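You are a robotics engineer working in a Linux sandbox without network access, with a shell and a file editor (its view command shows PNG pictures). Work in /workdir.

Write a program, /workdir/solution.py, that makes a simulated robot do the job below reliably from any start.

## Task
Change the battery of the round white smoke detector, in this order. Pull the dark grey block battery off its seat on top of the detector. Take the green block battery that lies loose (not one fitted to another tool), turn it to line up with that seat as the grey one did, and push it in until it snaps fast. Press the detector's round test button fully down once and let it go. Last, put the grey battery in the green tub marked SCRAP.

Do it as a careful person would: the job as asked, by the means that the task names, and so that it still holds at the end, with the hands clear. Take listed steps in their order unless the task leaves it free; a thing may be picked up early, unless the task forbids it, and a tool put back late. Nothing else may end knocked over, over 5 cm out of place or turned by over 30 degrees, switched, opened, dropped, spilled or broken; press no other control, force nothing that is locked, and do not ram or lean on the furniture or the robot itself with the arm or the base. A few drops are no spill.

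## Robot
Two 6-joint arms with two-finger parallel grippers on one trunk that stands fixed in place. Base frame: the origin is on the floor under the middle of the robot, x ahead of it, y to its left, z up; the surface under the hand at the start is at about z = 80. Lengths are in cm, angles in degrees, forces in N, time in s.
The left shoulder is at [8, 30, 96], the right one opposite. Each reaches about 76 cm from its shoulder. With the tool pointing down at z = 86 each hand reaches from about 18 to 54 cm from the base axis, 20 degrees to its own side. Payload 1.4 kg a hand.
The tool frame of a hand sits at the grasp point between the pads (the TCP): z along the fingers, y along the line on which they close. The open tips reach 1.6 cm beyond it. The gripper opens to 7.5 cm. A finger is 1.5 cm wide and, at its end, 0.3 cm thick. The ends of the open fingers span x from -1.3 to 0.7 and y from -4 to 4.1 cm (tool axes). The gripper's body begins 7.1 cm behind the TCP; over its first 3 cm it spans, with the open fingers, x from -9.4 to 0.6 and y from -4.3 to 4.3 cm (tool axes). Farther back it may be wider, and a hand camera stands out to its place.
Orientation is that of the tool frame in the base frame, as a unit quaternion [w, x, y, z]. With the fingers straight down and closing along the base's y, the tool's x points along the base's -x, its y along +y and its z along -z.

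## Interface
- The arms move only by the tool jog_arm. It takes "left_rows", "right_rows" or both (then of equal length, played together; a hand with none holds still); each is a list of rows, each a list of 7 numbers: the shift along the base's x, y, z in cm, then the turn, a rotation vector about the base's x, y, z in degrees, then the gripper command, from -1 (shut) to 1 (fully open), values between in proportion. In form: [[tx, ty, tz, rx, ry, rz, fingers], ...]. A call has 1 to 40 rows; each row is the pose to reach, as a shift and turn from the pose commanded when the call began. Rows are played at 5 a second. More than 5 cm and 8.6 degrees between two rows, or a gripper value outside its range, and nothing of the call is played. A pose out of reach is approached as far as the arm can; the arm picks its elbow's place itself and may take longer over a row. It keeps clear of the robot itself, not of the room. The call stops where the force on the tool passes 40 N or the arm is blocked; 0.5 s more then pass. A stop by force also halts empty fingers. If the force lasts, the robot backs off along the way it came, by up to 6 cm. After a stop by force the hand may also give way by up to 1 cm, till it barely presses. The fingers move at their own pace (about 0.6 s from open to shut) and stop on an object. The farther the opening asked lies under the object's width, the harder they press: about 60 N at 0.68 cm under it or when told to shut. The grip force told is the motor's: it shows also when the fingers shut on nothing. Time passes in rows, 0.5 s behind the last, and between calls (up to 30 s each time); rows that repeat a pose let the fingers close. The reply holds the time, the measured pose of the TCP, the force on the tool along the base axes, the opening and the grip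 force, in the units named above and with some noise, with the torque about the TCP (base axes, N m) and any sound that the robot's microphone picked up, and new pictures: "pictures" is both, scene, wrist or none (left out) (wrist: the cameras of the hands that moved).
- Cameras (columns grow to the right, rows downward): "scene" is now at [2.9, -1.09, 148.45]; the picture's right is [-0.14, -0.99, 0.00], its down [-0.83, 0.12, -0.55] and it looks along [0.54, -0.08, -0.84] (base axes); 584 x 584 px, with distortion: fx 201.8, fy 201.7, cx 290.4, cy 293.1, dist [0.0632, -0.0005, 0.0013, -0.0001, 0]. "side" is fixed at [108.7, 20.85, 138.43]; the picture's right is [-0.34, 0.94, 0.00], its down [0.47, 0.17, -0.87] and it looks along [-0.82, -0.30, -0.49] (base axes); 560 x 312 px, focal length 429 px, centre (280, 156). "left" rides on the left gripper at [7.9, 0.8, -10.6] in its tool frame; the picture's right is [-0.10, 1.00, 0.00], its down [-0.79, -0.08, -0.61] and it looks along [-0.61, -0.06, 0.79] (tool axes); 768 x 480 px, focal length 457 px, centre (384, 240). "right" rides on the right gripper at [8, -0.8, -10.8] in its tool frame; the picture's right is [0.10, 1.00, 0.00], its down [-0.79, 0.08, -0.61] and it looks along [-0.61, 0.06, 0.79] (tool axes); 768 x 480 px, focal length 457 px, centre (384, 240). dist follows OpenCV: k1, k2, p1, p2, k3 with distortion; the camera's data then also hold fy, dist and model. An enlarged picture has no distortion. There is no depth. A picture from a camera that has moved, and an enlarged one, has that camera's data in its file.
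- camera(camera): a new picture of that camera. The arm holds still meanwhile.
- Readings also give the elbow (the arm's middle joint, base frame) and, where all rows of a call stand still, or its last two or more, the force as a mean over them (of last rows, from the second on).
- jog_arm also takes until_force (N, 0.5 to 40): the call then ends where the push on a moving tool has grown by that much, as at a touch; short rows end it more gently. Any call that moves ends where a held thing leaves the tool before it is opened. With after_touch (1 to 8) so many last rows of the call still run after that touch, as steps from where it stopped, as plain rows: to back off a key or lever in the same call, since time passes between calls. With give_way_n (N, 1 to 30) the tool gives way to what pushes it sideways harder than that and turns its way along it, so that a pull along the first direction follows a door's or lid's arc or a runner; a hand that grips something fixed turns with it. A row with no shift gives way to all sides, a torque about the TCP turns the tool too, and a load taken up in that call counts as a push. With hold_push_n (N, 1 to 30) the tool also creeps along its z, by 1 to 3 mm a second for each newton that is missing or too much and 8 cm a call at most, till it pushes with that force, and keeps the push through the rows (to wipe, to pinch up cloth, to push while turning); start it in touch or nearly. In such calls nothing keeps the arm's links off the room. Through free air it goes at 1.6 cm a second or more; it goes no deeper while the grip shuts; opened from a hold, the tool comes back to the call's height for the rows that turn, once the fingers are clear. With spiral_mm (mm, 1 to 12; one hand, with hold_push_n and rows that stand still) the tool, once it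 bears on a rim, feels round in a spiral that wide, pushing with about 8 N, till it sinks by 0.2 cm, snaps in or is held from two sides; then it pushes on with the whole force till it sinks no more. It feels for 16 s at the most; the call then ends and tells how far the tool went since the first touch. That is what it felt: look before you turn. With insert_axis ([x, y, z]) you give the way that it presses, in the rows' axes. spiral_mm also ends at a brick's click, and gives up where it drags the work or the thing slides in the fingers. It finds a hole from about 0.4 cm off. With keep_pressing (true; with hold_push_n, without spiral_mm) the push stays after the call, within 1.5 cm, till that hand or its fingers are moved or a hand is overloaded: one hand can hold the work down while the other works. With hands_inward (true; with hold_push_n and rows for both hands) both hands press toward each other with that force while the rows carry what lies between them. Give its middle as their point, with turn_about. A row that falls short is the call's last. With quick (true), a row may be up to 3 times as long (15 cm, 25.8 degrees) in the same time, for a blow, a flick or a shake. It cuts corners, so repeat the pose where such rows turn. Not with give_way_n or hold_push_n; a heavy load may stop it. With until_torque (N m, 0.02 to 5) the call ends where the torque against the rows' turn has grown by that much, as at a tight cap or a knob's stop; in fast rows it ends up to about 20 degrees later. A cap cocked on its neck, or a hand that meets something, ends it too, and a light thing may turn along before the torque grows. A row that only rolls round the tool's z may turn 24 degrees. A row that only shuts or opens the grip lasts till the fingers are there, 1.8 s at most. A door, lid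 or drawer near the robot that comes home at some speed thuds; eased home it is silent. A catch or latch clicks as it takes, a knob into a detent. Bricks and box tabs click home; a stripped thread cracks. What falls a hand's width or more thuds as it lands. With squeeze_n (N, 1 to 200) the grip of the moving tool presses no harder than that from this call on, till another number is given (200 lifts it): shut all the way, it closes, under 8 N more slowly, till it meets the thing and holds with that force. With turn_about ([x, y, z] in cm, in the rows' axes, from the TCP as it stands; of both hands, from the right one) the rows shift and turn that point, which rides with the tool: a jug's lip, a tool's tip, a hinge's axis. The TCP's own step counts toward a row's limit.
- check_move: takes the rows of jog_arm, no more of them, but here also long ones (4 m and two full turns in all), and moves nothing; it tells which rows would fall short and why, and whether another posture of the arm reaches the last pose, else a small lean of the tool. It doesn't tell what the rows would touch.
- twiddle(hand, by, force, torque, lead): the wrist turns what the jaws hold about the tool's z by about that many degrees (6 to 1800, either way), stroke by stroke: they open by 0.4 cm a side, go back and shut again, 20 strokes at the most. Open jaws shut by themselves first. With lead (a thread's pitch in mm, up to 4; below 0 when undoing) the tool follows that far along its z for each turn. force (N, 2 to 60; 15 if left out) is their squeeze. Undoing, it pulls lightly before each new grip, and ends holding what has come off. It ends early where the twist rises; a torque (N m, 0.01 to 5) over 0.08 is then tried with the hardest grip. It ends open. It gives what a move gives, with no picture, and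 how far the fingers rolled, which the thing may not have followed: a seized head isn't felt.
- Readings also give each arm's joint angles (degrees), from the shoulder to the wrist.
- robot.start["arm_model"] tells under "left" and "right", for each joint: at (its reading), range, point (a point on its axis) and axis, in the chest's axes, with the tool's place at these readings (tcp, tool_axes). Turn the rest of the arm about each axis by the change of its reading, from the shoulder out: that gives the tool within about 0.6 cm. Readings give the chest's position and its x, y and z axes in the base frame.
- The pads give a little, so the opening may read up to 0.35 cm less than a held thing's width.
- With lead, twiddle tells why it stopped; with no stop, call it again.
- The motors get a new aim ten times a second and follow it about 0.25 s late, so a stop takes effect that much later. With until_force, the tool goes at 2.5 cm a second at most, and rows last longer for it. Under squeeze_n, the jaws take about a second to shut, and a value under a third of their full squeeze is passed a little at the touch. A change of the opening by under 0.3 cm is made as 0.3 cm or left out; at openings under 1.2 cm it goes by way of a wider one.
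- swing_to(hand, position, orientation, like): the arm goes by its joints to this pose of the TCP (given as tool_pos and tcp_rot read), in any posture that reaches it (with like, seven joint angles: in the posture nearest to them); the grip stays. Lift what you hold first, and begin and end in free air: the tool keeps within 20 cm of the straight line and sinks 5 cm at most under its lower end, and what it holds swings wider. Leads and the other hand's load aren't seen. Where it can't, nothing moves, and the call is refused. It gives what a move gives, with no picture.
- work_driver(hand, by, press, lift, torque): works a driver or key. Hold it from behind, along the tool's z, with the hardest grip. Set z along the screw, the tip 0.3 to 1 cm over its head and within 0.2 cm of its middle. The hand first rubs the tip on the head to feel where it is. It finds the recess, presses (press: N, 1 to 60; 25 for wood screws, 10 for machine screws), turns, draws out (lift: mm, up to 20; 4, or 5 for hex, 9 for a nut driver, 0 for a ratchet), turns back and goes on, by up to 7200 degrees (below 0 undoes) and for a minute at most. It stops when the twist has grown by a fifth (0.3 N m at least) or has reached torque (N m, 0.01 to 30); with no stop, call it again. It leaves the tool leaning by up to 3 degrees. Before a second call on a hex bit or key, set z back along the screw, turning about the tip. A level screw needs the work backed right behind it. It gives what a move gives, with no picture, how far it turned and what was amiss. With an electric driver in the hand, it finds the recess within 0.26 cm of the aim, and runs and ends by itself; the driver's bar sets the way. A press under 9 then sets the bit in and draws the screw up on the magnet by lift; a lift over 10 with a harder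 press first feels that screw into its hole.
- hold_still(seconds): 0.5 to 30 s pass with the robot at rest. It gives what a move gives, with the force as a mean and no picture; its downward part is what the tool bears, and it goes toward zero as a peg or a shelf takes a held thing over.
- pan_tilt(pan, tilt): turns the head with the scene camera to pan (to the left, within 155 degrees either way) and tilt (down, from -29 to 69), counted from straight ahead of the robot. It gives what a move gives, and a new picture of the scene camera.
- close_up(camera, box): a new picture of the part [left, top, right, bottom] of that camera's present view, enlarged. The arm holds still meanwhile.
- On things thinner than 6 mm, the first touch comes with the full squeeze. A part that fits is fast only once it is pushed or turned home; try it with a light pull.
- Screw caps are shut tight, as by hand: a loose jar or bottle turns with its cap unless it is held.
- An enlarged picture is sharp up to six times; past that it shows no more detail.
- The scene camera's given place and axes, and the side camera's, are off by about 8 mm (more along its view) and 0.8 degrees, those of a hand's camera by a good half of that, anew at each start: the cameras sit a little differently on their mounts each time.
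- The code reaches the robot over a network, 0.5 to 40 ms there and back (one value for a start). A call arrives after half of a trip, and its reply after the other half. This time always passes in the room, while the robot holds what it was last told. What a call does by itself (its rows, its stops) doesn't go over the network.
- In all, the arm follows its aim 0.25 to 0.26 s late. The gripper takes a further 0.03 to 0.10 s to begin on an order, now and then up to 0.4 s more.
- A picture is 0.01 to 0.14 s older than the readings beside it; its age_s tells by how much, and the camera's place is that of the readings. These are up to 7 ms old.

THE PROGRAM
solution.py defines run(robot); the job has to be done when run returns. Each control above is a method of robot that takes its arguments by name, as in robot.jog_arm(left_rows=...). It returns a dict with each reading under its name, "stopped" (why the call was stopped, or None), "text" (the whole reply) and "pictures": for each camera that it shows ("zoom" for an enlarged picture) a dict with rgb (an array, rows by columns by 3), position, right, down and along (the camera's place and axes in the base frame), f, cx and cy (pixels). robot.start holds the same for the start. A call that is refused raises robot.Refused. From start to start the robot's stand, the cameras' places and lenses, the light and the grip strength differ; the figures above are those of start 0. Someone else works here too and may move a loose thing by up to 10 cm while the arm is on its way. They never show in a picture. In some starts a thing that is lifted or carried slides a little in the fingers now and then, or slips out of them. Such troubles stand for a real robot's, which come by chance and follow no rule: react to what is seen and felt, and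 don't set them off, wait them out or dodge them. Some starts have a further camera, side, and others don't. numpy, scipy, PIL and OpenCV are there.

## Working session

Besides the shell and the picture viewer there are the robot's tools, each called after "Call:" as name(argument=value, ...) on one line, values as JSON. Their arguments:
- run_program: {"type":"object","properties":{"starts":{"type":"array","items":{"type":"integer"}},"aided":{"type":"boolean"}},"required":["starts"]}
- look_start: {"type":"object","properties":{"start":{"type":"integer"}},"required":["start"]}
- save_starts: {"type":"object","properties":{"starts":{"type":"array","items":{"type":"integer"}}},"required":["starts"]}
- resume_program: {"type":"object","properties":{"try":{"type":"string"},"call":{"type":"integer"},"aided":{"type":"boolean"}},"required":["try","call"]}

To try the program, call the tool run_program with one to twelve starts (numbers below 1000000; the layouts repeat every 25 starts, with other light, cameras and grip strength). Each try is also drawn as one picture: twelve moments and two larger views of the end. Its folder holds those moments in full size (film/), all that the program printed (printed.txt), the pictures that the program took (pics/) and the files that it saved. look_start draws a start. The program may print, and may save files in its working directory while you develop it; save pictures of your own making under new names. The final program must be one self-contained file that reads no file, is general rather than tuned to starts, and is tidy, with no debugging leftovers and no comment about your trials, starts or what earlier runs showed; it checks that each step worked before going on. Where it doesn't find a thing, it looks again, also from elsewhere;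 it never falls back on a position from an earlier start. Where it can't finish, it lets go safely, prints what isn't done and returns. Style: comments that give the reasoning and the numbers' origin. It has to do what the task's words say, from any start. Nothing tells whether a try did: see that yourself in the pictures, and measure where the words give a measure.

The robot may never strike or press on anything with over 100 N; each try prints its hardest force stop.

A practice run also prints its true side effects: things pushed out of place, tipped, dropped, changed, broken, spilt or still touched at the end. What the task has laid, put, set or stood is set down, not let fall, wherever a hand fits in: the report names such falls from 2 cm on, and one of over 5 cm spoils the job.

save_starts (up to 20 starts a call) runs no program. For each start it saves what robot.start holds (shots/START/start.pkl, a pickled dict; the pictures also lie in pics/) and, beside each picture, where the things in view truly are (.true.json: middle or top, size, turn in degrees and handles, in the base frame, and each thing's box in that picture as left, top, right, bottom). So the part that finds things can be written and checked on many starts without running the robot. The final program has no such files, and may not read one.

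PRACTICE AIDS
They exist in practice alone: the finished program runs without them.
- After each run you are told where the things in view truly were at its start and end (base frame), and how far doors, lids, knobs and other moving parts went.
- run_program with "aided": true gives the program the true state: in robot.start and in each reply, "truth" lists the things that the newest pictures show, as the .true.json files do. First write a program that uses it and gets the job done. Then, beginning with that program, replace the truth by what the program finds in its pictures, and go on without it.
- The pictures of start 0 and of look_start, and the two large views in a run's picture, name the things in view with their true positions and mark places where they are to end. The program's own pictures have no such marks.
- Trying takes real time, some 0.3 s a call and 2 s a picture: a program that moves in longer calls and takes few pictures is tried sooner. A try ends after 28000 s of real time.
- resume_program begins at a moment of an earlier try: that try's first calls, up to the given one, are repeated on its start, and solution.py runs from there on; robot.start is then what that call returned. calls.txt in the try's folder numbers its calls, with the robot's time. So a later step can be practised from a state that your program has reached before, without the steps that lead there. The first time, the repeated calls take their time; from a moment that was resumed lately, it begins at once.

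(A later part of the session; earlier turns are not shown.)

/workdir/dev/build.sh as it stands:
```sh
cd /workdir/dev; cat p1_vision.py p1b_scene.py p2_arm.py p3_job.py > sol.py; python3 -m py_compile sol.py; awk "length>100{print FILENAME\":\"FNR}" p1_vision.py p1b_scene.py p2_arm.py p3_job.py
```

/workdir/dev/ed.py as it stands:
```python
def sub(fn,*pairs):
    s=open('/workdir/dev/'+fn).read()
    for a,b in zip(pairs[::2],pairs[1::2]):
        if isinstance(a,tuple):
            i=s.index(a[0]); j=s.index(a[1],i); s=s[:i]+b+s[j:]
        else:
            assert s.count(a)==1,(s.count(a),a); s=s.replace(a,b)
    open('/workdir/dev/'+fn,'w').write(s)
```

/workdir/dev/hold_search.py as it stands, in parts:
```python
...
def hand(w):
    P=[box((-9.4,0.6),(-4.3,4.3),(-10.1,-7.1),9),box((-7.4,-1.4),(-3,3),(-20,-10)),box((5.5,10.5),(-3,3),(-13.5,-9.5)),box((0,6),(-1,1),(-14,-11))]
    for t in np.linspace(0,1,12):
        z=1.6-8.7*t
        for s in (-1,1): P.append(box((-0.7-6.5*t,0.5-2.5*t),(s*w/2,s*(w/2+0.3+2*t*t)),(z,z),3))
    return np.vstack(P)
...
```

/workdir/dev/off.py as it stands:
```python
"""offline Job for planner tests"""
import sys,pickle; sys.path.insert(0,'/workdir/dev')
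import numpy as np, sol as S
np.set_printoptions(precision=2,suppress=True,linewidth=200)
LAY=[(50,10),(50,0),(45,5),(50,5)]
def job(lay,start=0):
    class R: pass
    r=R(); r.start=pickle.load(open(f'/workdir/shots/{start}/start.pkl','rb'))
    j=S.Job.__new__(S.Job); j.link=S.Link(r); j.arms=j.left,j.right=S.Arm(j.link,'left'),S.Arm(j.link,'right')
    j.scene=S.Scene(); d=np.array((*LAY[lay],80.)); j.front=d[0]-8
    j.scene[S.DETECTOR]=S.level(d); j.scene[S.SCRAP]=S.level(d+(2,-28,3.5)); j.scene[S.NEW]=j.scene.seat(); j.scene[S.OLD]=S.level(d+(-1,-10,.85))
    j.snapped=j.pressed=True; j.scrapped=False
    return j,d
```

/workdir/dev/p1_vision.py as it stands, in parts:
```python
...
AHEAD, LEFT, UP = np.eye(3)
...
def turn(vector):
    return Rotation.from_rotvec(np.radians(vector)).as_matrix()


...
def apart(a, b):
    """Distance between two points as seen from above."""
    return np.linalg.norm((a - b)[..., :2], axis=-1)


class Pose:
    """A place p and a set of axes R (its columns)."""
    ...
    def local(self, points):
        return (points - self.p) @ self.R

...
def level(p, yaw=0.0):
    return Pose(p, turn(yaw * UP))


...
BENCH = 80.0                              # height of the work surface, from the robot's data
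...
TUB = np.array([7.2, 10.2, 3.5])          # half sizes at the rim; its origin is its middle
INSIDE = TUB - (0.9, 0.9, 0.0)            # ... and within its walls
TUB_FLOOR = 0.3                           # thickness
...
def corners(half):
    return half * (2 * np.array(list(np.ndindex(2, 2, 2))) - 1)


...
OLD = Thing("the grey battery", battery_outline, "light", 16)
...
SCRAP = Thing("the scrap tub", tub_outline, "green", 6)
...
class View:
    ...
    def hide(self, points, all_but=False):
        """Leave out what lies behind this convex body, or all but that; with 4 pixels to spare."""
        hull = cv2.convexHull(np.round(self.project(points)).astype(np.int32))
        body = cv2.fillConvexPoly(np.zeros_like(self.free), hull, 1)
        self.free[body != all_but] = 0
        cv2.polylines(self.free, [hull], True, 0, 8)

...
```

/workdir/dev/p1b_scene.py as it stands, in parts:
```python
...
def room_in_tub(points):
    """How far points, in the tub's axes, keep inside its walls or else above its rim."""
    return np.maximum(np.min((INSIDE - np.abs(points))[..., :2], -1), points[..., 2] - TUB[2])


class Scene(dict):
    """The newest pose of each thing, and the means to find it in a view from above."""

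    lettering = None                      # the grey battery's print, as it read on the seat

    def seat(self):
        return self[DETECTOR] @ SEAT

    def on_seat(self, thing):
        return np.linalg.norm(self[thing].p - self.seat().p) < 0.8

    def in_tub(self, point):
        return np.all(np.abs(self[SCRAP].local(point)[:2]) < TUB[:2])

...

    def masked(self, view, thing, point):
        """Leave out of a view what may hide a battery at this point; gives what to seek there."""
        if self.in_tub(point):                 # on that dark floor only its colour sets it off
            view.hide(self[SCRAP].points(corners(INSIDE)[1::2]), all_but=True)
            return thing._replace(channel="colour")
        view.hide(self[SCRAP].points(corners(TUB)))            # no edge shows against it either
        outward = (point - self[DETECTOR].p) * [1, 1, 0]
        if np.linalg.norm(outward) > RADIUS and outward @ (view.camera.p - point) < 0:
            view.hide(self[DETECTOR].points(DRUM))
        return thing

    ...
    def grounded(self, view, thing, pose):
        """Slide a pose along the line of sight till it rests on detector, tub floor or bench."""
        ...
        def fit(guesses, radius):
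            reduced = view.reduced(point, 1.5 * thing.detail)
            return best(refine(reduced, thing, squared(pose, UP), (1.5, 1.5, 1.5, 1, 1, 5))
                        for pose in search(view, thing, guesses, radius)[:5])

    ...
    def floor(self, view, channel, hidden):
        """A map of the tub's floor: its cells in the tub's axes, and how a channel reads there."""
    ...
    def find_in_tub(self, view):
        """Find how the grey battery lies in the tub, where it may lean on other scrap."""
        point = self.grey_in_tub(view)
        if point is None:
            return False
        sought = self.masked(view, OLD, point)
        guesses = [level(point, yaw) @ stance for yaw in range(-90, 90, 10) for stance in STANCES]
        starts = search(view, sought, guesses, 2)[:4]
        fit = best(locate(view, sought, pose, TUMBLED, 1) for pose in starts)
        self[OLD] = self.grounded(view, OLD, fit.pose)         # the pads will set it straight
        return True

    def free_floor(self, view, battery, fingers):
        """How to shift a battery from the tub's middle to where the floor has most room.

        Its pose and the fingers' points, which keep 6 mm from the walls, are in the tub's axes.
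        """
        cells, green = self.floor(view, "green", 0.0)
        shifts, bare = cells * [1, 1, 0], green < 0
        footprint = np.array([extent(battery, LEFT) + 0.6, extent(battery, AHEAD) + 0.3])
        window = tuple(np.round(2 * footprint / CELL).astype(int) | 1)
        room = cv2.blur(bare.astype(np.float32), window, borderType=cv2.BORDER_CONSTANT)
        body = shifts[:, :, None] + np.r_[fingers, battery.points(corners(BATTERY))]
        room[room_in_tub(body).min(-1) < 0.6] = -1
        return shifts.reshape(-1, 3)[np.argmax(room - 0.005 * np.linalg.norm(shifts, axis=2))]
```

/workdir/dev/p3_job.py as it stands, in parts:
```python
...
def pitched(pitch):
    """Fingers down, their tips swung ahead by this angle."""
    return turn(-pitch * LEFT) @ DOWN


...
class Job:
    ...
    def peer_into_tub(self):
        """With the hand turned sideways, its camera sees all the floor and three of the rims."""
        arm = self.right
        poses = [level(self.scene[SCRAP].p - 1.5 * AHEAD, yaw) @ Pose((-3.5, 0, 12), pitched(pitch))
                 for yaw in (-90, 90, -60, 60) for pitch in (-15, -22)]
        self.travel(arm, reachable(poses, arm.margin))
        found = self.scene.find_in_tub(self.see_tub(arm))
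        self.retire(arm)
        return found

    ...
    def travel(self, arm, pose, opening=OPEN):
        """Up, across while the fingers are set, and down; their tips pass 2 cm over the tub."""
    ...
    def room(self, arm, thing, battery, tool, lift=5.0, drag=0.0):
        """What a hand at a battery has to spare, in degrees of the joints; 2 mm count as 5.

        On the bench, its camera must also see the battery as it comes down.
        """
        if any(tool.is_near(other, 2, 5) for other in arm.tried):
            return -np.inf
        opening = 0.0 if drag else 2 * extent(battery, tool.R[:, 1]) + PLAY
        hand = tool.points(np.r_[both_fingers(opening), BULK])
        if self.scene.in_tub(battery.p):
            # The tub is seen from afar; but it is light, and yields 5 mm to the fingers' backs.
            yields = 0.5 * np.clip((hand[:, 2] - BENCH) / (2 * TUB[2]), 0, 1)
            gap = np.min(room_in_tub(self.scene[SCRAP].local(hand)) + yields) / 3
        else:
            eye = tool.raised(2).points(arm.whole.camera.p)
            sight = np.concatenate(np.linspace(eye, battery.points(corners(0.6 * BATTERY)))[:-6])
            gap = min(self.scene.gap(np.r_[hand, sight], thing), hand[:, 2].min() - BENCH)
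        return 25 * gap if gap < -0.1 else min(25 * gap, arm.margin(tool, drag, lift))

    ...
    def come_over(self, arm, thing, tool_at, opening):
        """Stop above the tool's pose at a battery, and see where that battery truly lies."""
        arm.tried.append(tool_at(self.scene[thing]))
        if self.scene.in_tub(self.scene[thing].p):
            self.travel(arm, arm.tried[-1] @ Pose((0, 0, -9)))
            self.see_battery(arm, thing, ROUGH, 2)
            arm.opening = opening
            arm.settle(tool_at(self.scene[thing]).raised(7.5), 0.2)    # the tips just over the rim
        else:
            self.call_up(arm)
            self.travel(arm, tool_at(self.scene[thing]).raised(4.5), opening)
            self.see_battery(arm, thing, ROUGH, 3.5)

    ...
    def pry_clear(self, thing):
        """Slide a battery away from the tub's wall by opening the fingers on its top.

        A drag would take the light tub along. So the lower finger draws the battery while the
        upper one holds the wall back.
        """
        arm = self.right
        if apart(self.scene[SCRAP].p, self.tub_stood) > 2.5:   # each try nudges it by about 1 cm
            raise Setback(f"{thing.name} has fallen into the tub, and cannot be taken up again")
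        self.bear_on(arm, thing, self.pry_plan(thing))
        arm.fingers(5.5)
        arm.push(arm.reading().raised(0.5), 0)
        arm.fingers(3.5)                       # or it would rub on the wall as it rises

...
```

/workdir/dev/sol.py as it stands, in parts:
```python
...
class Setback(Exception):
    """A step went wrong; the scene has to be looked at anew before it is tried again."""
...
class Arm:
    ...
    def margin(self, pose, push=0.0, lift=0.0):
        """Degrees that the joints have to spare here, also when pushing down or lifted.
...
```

```bash
cd /workdir/dev; cat > /tmp/e.py <<'E'
from ed import sub
sub('p1_vision.py','INSIDE = TUB - (0.9, 0.9, 0.0) ','INSIDE = TUB - (0.5, 0.5, 0.0) ')
sub('p1b_scene.py',
'''            view.hide(self[SCRAP].points(corners(INSIDE)[1::2]), all_but=True)
''','''            view.hide(self[SCRAP].points(corners(INSIDE - (0.4, 0.4, 0))[1::2]), all_but=True)
''',
'''which keep 6 mm from the walls''','''which keep 1 cm from the walls''',
'''room_in_tub(body).min(-1) < 0.6]''','''room_in_tub(body).min(-1) < 1]''',
'''    lettering = None                      # the grey battery's print, as it read on the seat
''','''    lettering = None                      # the grey battery's print, as it read on the seat
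    copper = np.empty((0, 3))             # points on the other scrap, in the tub's axes
''',
'''    def masked(self, view, thing, point):
''','''    def gap_in_tub(self, points):
        """The least room between these points and the walls, or the scrap; that may be touched."""
        points = self[SCRAP].local(points)
        low = points[points[:, 2] < 2 - TUB[2]]
        return np.min(apart(low[:, None], self.copper), initial=room_in_tub(points).min())

    def masked(self, view, thing, point):
''',
'''        self[OLD] = self.grounded(view, OLD, fit.pose)         # the pads will set it straight
''','''        self[OLD] = self.grounded(view, OLD, fit.pose)         # the pads will set it straight
        cells, green = self.floor(view, "green", 0.0)
        self.copper = cells[green > 0.2]
''')
sub('p3_job.py',
'''            # The tub is seen from afar; but it is light, and yields 5 mm to the fingers' backs.
            yields = 0.5 * np.clip((hand[:, 2] - BENCH) / (2 * TUB[2]), 0, 1)
            gap = np.min(room_in_tub(self.scene[SCRAP].local(hand)) + yields) / 3
''','''            gap = self.scene.gap_in_tub(hand) / 3              # as the tub is seen from afar
''',
'''        poses = [level(self.scene[SCRAP].p - 1.5 * AHEAD, yaw) @ Pose((-3.5, 0, 12), pitched(pitch))
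                 for yaw in (-90, 90, -60, 60) for pitch in (-15, -22)]
''','''        middle = self.scene[SCRAP].p - 1.5 * AHEAD
        poses = [level(middle, yaw) @ Pose((-3.5, 0, height), pitched(pitch))
                 for yaw in (-90, 90, -60, 60) for height in (12, 9.5) for pitch in (-15, -22)]
''',
'''        if apart(self.scene[SCRAP].p, self.tub_stood) > 2.5:   # each try nudges it by about 1 cm
            raise Setback(f"{thing.name} has fallen into the tub, and cannot be taken up again")
''','',
'''        if self.scene.in_tub(self.scene[thing].p):
            self.travel(arm, arm.tried[-1] @ Pose((0, 0, -9)))
''','''        if self.scene.in_tub(self.scene[thing].p):
            if apart(self.scene[SCRAP].p, self.tub_stood) > 3:         # a try may nudge it by 1.5
                raise Setback(f"{thing.name} has fallen into the tub, and cannot be taken up")
            self.travel(arm, arm.tried[-1] @ Pose((0, 0, -9)))
''')
E
PYTHONPATH=. python3 /tmp/e.py; sh build.sh; grep 'align r' ../runs/064_start94/log.txt | tail -3; cat > /tmp/t.py <<'E'
import sys; sys.path.insert(0,'/workdir/dev')
from off import *
import re,glob
# margins of the peer poses under every right-arm alignment seen in whole runs
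num=lambda s: np.array([float(x) for x in re.findall(r'-?\d+\.?\d*',s)])
j,d=job(0); arm=j.right; out=[]
for f in sorted(glob.glob('../runs/0[56]*/log.txt')):
    L=open(f).read(); t=re.findall(r'above scrap tub \S+ \[(.*?)\]',L); A=re.findall(r'align right \[(.*?)\] \[(.*?)\]',L)
    if not t or not A: continue
    for a in (A[0],A[-1]):
        arm.offset=num(a[0]); arm.twist=S.turn(num(a[1])); m=num(t[0])-1.5*S.AHEAD
        M=[arm.margin(S.level(m,yaw)@S.Pose((-3.5,0,h),S.pitched(p))) for yaw in (-90,90,-60,60) for h in (12,9.5) for p in (-15,-22)]
        out.append((max(M),max(M[:2]),max(M[2:4]),f[8:19],a))
out.sort(); print(len(out)); [print(np.round(o[:3],1),o[3:]) for o in out[:6]]; print(np.percentile([o[1] for o in out],[5,25,50]))
E
python3 /tmp/t.py
```

```text
[87 t119]     align right [-0.46  0.1   0.61] [ 3.1 -0.7 -3.6]
[104 t142]     align right [-0.75 -0.11  0.4 ] [ 4.5 -2.5 -3.5]
[119 t161]     align right [-0.83  0.03  0.08] [ 3.7 -3.  -3.5]
132
[ 2.2 -5.1  2.2] ('064_start94', ('-0.83  0.03  0.08', ' 3.7 -3.  -3.5'))
[ 3.2 -3.8  3.2] ('059_start69', ('-0.41  1.79  0.02', ' 3.7 -2.7 -3.9'))
[ 3.8 -2.6  3.8] ('054_start57', ('-0.49  2.08  0.03', ' 1.  -4.5 -0.9'))
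[ 4.6 -1.7  4.6] ('061_start82', ('-0.4   1.24  0.07', ' 0.9 -3.4 -2.6'))
[ 5.3 -1.   5.1] ('059_start63', ('0.32 0.66 0.33', '-0.1 -3.  -2.6'))
[ 5.6 -0.7  5.6] ('062_start82', ('-0.65  0.38  0.12', ' 0.9 -3.4 -1.7'))
[1.26 6.23 9.61]
```

```bash
cd /workdir; ls; wc -l dev/sol.py; cat solution.py | head -60
```

```text
dev
pics
runs
shots
solution.py
start0
view
1714 dev/sol.py
import sys; sys.path.insert(0,'/workdir/dev')
import wrap, scen
from wrap import S
def run(robot): wrap.run(robot,lambda r: scen.tub_drops(S.Job(r),3))
```

```bash
cd /workdir; sh dev/build.sh; sed -n 1,420p dev/sol.py
```

```text
"""Change the battery of a smoke detector, test it, and scrap the old battery.

The detector stands loose, so the right hand pins it while the left pulls the grey battery off.
The left hand parks that battery on the bench, fits the green one and presses the button; the
right hand, the only one that reaches the tub, then sets the grey battery down in it.

The arms' readings are some millimetres and degrees off, while the seat forgives about 2 mm and
3 degrees. So the head camera only tells where to look, and every grasp and fit is steered by
outlines that are matched in the hand's own camera. Lengths are in cm, angles in degrees.
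"""
import re
from collections import namedtuple

import cv2
import numpy as np
from scipy.spatial.transform import Rotation

# ------------------------------------------------------------------------------------ geometry

AHEAD, LEFT, UP = np.eye(3)


def unit(v):
    return v / np.linalg.norm(v, axis=-1, keepdims=True)


def turn(vector):
    return Rotation.from_rotvec(np.radians(vector)).as_matrix()


def angles(matrix):
    return np.degrees(Rotation.from_matrix(matrix).as_rotvec())


def heading(matrix):
    return np.degrees(np.arctan2(matrix[1, 0], matrix[0, 0]))


def between(a, b):
    """The angle between two directions."""
    return np.degrees(np.arctan2(np.linalg.norm(np.cross(a, b)), a @ b))


def apart(a, b):
    """Distance between two points as seen from above."""
    return np.linalg.norm((a - b)[..., :2], axis=-1)


class Pose:
    """A place p and a set of axes R (its columns)."""

    def __init__(self, p=(0, 0, 0), R=np.eye(3)):
        self.p, self.R = np.array(p, float), R

    def __matmul__(self, other):
        return Pose(self.points(other.p), self.R @ other.R)

    def __add__(self, step):
        """Shifted and turned in place by six numbers, as in a row of jog_arm."""
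        return Pose(self.p + step[:3], turn(step[3:]) @ self.R)

    def __sub__(self, other):
        return np.r_[self.p - other.p, angles(self.R @ other.R.T)]

    def is_near(self, other, distance, angle):
        step = self - other
        return np.linalg.norm(step[:3]) < distance and np.linalg.norm(step[3:]) < angle

    def inverse(self):
        return Pose(-self.p @ self.R, self.R.T)

    def points(self, local):
        return np.asarray(local) @ self.R.T + self.p

    def local(self, points):
        return (points - self.p) @ self.R

    def shifted(self, shift):
        return Pose(self.p + shift, self.R)

    def raised(self, height):
        return self.shifted(height * UP)


def level(p, yaw=0.0):
    return Pose(p, turn(yaw * UP))


# -------------------------------------------------------------------------------------- shapes
# Sizes are those of the parts themselves, measured in calibrated close-ups. An outline is a
# function of the eye's place in the part's axes. It gives edge points as rows of (point,
# direction of the edge, outward direction), and for each whether its inside is surely darker.

BENCH = 80.0                              # height of the work surface, from the robot's data
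BATTERY = np.array([2.3, 1.3, 0.85])      # half sizes; its origin is its middle
TUB = np.array([7.2, 10.2, 3.5])          # half sizes at the rim; its origin is its middle
INSIDE = TUB - (0.5, 0.5, 0.0)            # ... and within its walls
TUB_FLOOR = 0.3                           # thickness
RADIUS, TOP = 5.5, 3.0                    # the detector; its origin is the middle of its foot
SEAT = Pose((0.0, 2.0, 3.95))             # a battery that has snapped fast, in those axes
BUTTON = np.array([0.0, -2.2, 3.9])       # middle of the button's top
BUTTON_RADIUS = 1.19
LAMP = np.array([2.785, -1.193, TOP])
TIP = 1.57                                # the finger tips lie this far beyond the TCP
# A finger's outline for its own camera, down the back and up the pad (y counts from the pad).
FINGER = np.array([[0.79, 1.32, -3.03], [0.67, 0.70, -1.22], [0.61, 0.25, TIP],
                   [0.53, 0.0, TIP], [-0.62, 0.0, TIP], [-2.84, 0.0, -1.39]])
FINGER_ROOT = np.array([[1.0, 2.4, -5.7], [1.1, 0.0, -7.1], [-7.0, 0.0, -7.1]])
RACKS = np.array([(x, y, z) for x, z in ((1, -6), (1, -8)) for y in (-6, 6)])    # that drive them


def corners(half):
    return half * (2 * np.array(list(np.ndindex(2, 2, 2))) - 1)


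def extent(battery, direction):
    """Half a battery's size along a direction."""
    return np.abs(direction @ battery.R) @ BATTERY


def squared(battery, direction):
    """A battery turned as little as brings one of its faces square to a direction."""
    face = max(np.r_[battery.R.T, -battery.R.T], key=lambda axis: axis @ direction)
    swing = between(face, direction) * unit(np.cross(face, direction) + 1e-12)
    return Pose(battery.p, turn(swing) @ battery.R)


def line(start, end, outward, step):
    count = max(2, int(np.linalg.norm(end - start) / step))
    points = start + np.outer((np.arange(count) + 0.5) / count, end - start)
    return np.stack(np.broadcast_arrays(points, unit(end - start), outward), 1)


def ring(middle, radius, count):
    angle = (np.arange(count) + 0.5) * 2 * np.pi / count
    outward = np.c_[np.cos(angle), np.sin(angle), np.zeros(count)]
    return np.stack([middle + radius * outward, np.cross(UP, outward), outward], 1)


def box_edges(eye, half, rounding, step, graze=0.0, axes=(0, 1, 2)):
    """A box's outline: the edges that have one face turned to the eye and the other away.

    A face counts as turned away unless the sine of the eye's angle over it passes graze.
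    """
    core, limit, edges = half - rounding, half + graze * np.linalg.norm(eye), []
    for a in axes:
        b, c, along = (a + 1) % 3, (a + 2) % 3, np.eye(3)[a]
        for sign_b, sign_c in ((-1, -1), (-1, 1), (1, -1), (1, 1)):
            if (sign_b * eye[b] > limit[b]) != (sign_c * eye[c] > limit[c]):
                middle = np.zeros(3)
                middle[[b, c]] = sign_b * core[b], sign_c * core[c]
                outward = unit(np.cross(along, middle - eye))
                outward *= np.sign(outward @ middle)
                middle += rounding * outward
                span = (core[a] - 0.1) * along
                edges.append(line(middle - span, middle + span, outward, step))
    return np.concatenate(edges)


def joined(dark, either=()):
    edges = np.concatenate([*dark, *either])
    return edges, np.arange(len(edges)) < sum(map(len, dark))


def battery_outline(eye):
    """A face seen at under 9 degrees mirrors the bench and loses its own colour."""
    return joined([box_edges(eye, BATTERY, 0.25, 0.12, graze=0.15)])


def tub_outline(eye):
    """Of each wall the rim, or the foot where its outside shows; without the round corners."""
    edges = []
    for outward in (AHEAD, LEFT, -AHEAD, -LEFT):
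        middle, span = TUB * (outward + UP), (TUB - 1.3) * np.cross(UP, outward)
        if unit(eye - middle) @ outward > 0.23:
            middle = TUB * (outward - UP) - 0.5 * outward      # the rim stands out over the foot
        edges.append(line(middle - span, middle + span, outward, 0.6))
    return joined(edges)


def detector_outline(eye):
    """The 24 dark vent slots show in any light; lamp and button tell which way it is turned."""
    def facing(edges, slope=0.0):
        return np.sum(unit(eye - edges[:, 0]) * unit(edges[:, 2] + slope * UP), 1)

    slots = []
    for k in range(24):
        slot = level((0, 0, 0), 15 * k) @ Pose((5.545, 0, 0.985))
        seen_from = slot.local(eye)
        if unit(seen_from)[0] > 0.15:
            edges = box_edges(seen_from, np.array([0.04, 0.15, 0.595]), 0.0, 0.25, axes=(1, 2))
            edges = edges @ slot.R.T
            edges[:, 0] += slot.p
            slots.append(edges)
    rim = ring(TOP * UP, 4.785, 96)
    shoulder = ring(1.93 * UP, 5.478, 96)
    shoulder = shoulder[(facing(shoulder) < 0) & (facing(shoulder, 0.65) > 0.1)]
    foot = ring(0 * UP, 5.485, 72)
    foot = foot[facing(foot) > 0.15]
    # Of the lamp and the button, the foot shows on the near side and the top on the far side.
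    lamp = ring(LAMP, 0.426, 20)
    lamp[facing(lamp) < 0, 0, 2] += 0.09
    button = ring(np.r_[BUTTON[:2], TOP], BUTTON_RADIUS, 32)
    far = facing(button) < 0
    grazed = unit(np.cross(button[:, 1], button[:, 0] + 0.8 * UP - eye))
    grazed *= np.sign(np.sum(grazed * (button[:, 2] + UP), 1))[:, None]
    button[far, 0] += ((BUTTON[2] - TOP - 0.2) * UP + 0.2 * (grazed - button[:, 2]))[far]
    return joined([*slots, lamp], [rim, shoulder, foot, button])


def finger_points(points, side, opening):
    return (points + LEFT * opening / 2) * [1, side, 1]


def open_fingers_outline(_eye):
    edges = []
    for side in (-1, 1):
        points = finger_points(FINGER, side, 7.5)
        outward = np.array([LEFT * side, LEFT * side, AHEAD + UP, -LEFT * side, -LEFT * side])
        edges += [line(*row, 0.12) for row in zip(points, points[1:], outward)]
    return joined(edges)


# channel: what sets it off from its surroundings; detail: pixels a cm at which it is sought.
Thing = namedtuple("Thing", "name outline channel detail")
DETECTOR = Thing("the smoke detector", detector_outline, "light", 16)
OLD = Thing("the grey battery", battery_outline, "light", 16)
NEW = Thing("the green battery", battery_outline, "green", 16)
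SCRAP = Thing("the scrap tub", tub_outline, "green", 6)
BATTERIES = OLD, NEW
FINGERS = Thing("the fingers", open_fingers_outline, "light", 30)

# -------------------------------------------------------------------------------------- vision

# shown: the part of an outline that is in view; share: how much of that part was found.
Fit = namedtuple("Fit", "pose shown share")
CLUTTER = 0.4     # the share that stray edges give, and that a hidden part is credited with
GOOD = 0.55       # ... that confirms a thing where it is expected
SURE = 0.85       # ... and that no wrong pose reaches
FAINT = 0.012     # a slope that grain and wood texture reach by themselves
COLOURED = 0.5    # the "colour" of the tub's floor; the grey battery's is under 0.2


class View:
    """A picture with its camera."""

    def __init__(self, rgb, camera, focal, centre):
        self.rgb, self.camera, self.focal, self.centre = rgb, camera, focal, centre
        self.size = np.array(rgb.shape[1::-1])
        r, g, b = cv2.split(cv2.GaussianBlur(rgb.astype(np.float32), (0, 0), 0.7))
        # Logarithm and ratios make the edges' strength independent of the light. In each
        # channel the thing sought is the darker side; "colour" sets grey off from green and copper.
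        colour = 5 * (np.maximum(g, 0.8 * r) - b) / (r + g + b + 15)
        self.channels = {"light": np.log(0.3 * r + 0.55 * g + 0.15 * b + 40),
                         "green": -3 * (g - 0.65 * r - 0.35 * b) / (r + g + b + 60),
                         "colour": np.minimum(colour, COLOURED)}
        self.free = np.ones(rgb.shape[:2], np.uint8)

    @classmethod
    def of(cls, picture, correction=Pose()):
        axes = np.c_[picture["right"], picture["down"], picture["along"]]
        camera = Pose(picture["position"], Rotation.from_matrix(axes).as_matrix())
        centre = np.array([picture["cx"], picture["cy"]]) - 0.5
        return cls(np.asarray(picture["rgb"]), correction @ camera, picture["f"], centre)

    def detail(self, point):
        return self.focal / self.camera.local(point)[2]

    def reduced(self, point, detail):
        """The same view with no more than so many pixels a cm at that point."""
        scale = detail / self.detail(point)
        if not 0 < scale < 0.9:
            return self
        rgb, free = (cv2.resize(image, None, fx=scale, fy=scale, interpolation=cv2.INTER_AREA)
                     for image in (self.rgb, self.free))
        view = View(rgb, self.camera, self.focal * scale, (self.centre + 0.5) * scale - 0.5)
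        view.free = free
        return view

    def project(self, points):
        seen = self.camera.local(points)
        return self.centre + self.focal * seen[..., :2] / np.maximum(seen[..., 2:], 0.5)

    def ray(self, pixel):
        return unit(self.camera.R @ np.r_[(pixel - self.centre) / self.focal, 1])

    def at_height(self, points, height):
        """The points on the same lines of sight that lie at that height."""
        sight = points - self.camera.p
        return self.camera.p + sight * (height - self.camera.p[2]) / sight[..., 2:]

    def box_around(self, points):
        """A box of the picture's own shape, and within it, that shows these points."""
        pixels = np.clip(self.project(points), 0, self.size)
        low, high = pixels.min(0), pixels.max(0)
        span = self.size * np.clip(np.max((high - low) / self.size), 1 / 6, 1)
        low = np.clip((low + high - span) / 2, 0, self.size - span)
        return [int(v) for v in np.r_[low, low + span]]

    def hide(self, points, all_but=False):
        """Leave out what lies behind this convex body, or all but that; with 4 pixels to spare."""
        hull = cv2.convexHull(np.round(self.project(points)).astype(np.int32))
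        body = cv2.fillConvexPoly(np.zeros_like(self.free), hull, 1)
        self.free[body != all_but] = 0
        cv2.polylines(self.free, [hull], True, 0, 8)

    def shows(self, pixels):
        inside = np.all((pixels > 3) & (pixels < self.size - 4), -1)
        cells = np.where(inside[..., None], np.round(pixels), 0).astype(int)
        return inside & (self.free[cells[..., 1], cells[..., 0]] > 0)

    def sample(self, channel, pixels):
        pixels = pixels.astype(np.float32)
        return cv2.remap(self.channels[channel], pixels[..., 0], pixels[..., 1],
                         cv2.INTER_LINEAR, borderMode=cv2.BORDER_REPLICATE)

    def outline(self, thing, pose):
        """A thing's edge points: in space, in the picture, outward there, and if dark inside."""
        edges, dark = thing.outline(pose.local(self.camera.p))
        points, along, outward = np.swapaxes(edges @ pose.R.T, 0, 1)
        points = points + pose.p
        pixels = self.project(points)
        normals = unit(self.project(points + 0.01 * along) - pixels)[:, ::-1] * [-1, 1]
        flipped = np.sum(normals * (self.project(points + 0.01 * outward) - pixels), 1) < 0
        normals[flipped] *= -1
        return points, pixels, normals, dark


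def search(view, thing, guesses, radius):
    """Slide each guess's outline over the picture by up to radius; the poses, best match first.

    Only the edges' directions count, not their contrast. Each has 2 pixels of play, so it is
    enough to try every second pixel.
    """
    view = view.reduced(guesses[0].p, thing.detail)
    smooth = cv2.GaussianBlur(view.channels[thing.channel], (0, 0), 1.0)
    slope = np.dstack([cv2.Sobel(smooth, cv2.CV_32F, *order) / 8 for order in ((1, 0), (0, 1))])
    slope /= np.linalg.norm(slope, axis=2, keepdims=True) + 0.02
    reach = int(radius * view.detail(guesses[0].p) / 2) + 1
    maps = {}
    for sector, dark in np.ndindex(16, 2):
        match = slope @ np.float32([np.cos(sector * np.pi / 8), np.sin(sector * np.pi / 8)])
        match = (np.maximum(match, 0) if dark else np.abs(match)) ** 3 * view.free
        match = cv2.dilate(match, np.ones((5, 5), np.uint8))
        match = np.where(view.free, match, np.float32(CLUTTER))[::2, ::2]
        maps[sector, dark] = np.pad(match - match.mean(), 2 * reach)
    found, width = [], 2 * reach + 1
    for guess in guesses:
        _, pixels, normals, dark = view.outline(thing, guess)
        sectors = np.round(np.arctan2(normals[:, 1], normals[:, 0]) * 8 / np.pi).astype(int) % 16
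        total = np.zeros((width, width), np.float32)
        for (u, v), *key in zip(np.round(pixels / 2).astype(int) + reach, sectors, dark):
            window = maps[tuple(key)][v:v + width, u:u + width]
            if min(u, v) >= 0 and window.shape == total.shape:
                total += window
        shift = 2 * (np.array(np.unravel_index(total.argmax(), total.shape))[::-1] - reach)
        # A shift in the picture is a swing about the camera.
        sight = guess.p - view.camera.p
        swing = turn(np.degrees(np.cross(unit(sight), view.ray(view.project(guess.p) + shift))))
        found.append((total.max() / len(pixels),
                      Pose(view.camera.p + swing @ sight, swing @ guess.R)))
    return [pose for _, pose in sorted(found, key=lambda item: -item[0])]


def nearest_edges(view, channel, pixels, normals, dark, reach):
    """For each outline point, how far out (in pixels) the picture's edge lies, and its slope."""
    steps = np.arange(-reach - 2, reach + 3)
    across = pixels[:, None] + steps[:, None] * normals[:, None]
    along = normals[:, None, ::-1] * [-1, 1]
    profile = np.mean([view.sample(channel, across + k * along) for k in (-2, 0, 2)], 0)
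    slope = (profile[:, 2:] - profile[:, :-2]) / 2
    slope = np.where(dark[:, None], slope, np.abs(slope))
    before, here, after, steps = slope[:, :-2], slope[:, 1:-1], slope[:, 2:], steps[2:-2]
    peaks = np.where((here >= before) & (here > after) & (here > 0), here, 0)
    best = np.argmax(peaks * np.exp(-(steps / reach) ** 2), 1)
    rows = np.arange(len(best))
    before, here, after, peak = (table[rows, best] for table in (before, here, after, peaks))
    fraction = 0.5 * (before - after) / np.minimum(before - 2 * here + after, -1e-9)
    return steps[best] + np.clip(fraction, -1, 1), peak


def refine(view, thing, start, spread, expected=None):
    """Pull a pose onto the picture's edges by robust least squares.

    spread (3 x cm, 3 x degrees) is how far the pose may be from the expected one (or else from
    the start); it holds what the picture leaves open.
    """
    pose, expected, prior = start, expected or start, np.diag(1 / np.square(spread))
    for reach in (12, 8, 6, 4, 3, 3):
        outline = view.outline(thing, pose)
        shown = view.shows(outline[1])
        if shown.mean() < 0.25:
            return Fit(start, 0.0, 0.0)
        points, pixels, normals, dark = (part[shown] for part in outline)
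        offset, slope = nearest_edges(view, thing.channel, pixels, normals, dark, reach)
        moves = np.concatenate([np.tile(np.eye(3)[:, None], (1, len(points), 1)),
                                np.radians(np.cross(np.eye(3)[:, None], points - pose.p))])
        effect = np.sum((view.project(points + 1e-3 * moves) - pixels) * normals, 2).T / 1e-3
        step = np.zeros(6)
        for scatter in np.linspace(reach / 2, max(reach / 5, 0.8), 4):
            outlying = ((offset - effect @ step) / scatter) ** 2
            weight = slope ** 2 / (slope ** 2 + FAINT ** 2) / (2 * scatter * (1 + outlying)) ** 2
            step = np.linalg.solve(effect.T @ (weight[:, None] * effect) + prior,
                                   effect.T @ (weight * offset) + prior @ (expected - pose))
        pose = pose + step
    found = (np.abs(offset - effect @ step) < 1.5) & (slope > FAINT)
    return Fit(pose, shown.mean(), found.mean())


def best(fits):
    return max(fits, key=lambda fit: fit.shown * (fit.share - CLUTTER))


def locate(view, thing, guess, spread, radius):
    """Find a thing within radius of a guess, in all six degrees of freedom."""
    draws = np.random.default_rng(0).normal(size=(60, 6)) * spread
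    starts = search(view, thing, [guess] + [guess + draw for draw in draws], radius)[:4]
    coarse = view.reduced(guess.p, 1.5 * thing.detail)
    fit = best(refine(coarse, thing, start, spread, guess) for start in [guess, *starts])
    fine = view.reduced(guess.p, 8 * thing.detail)
```

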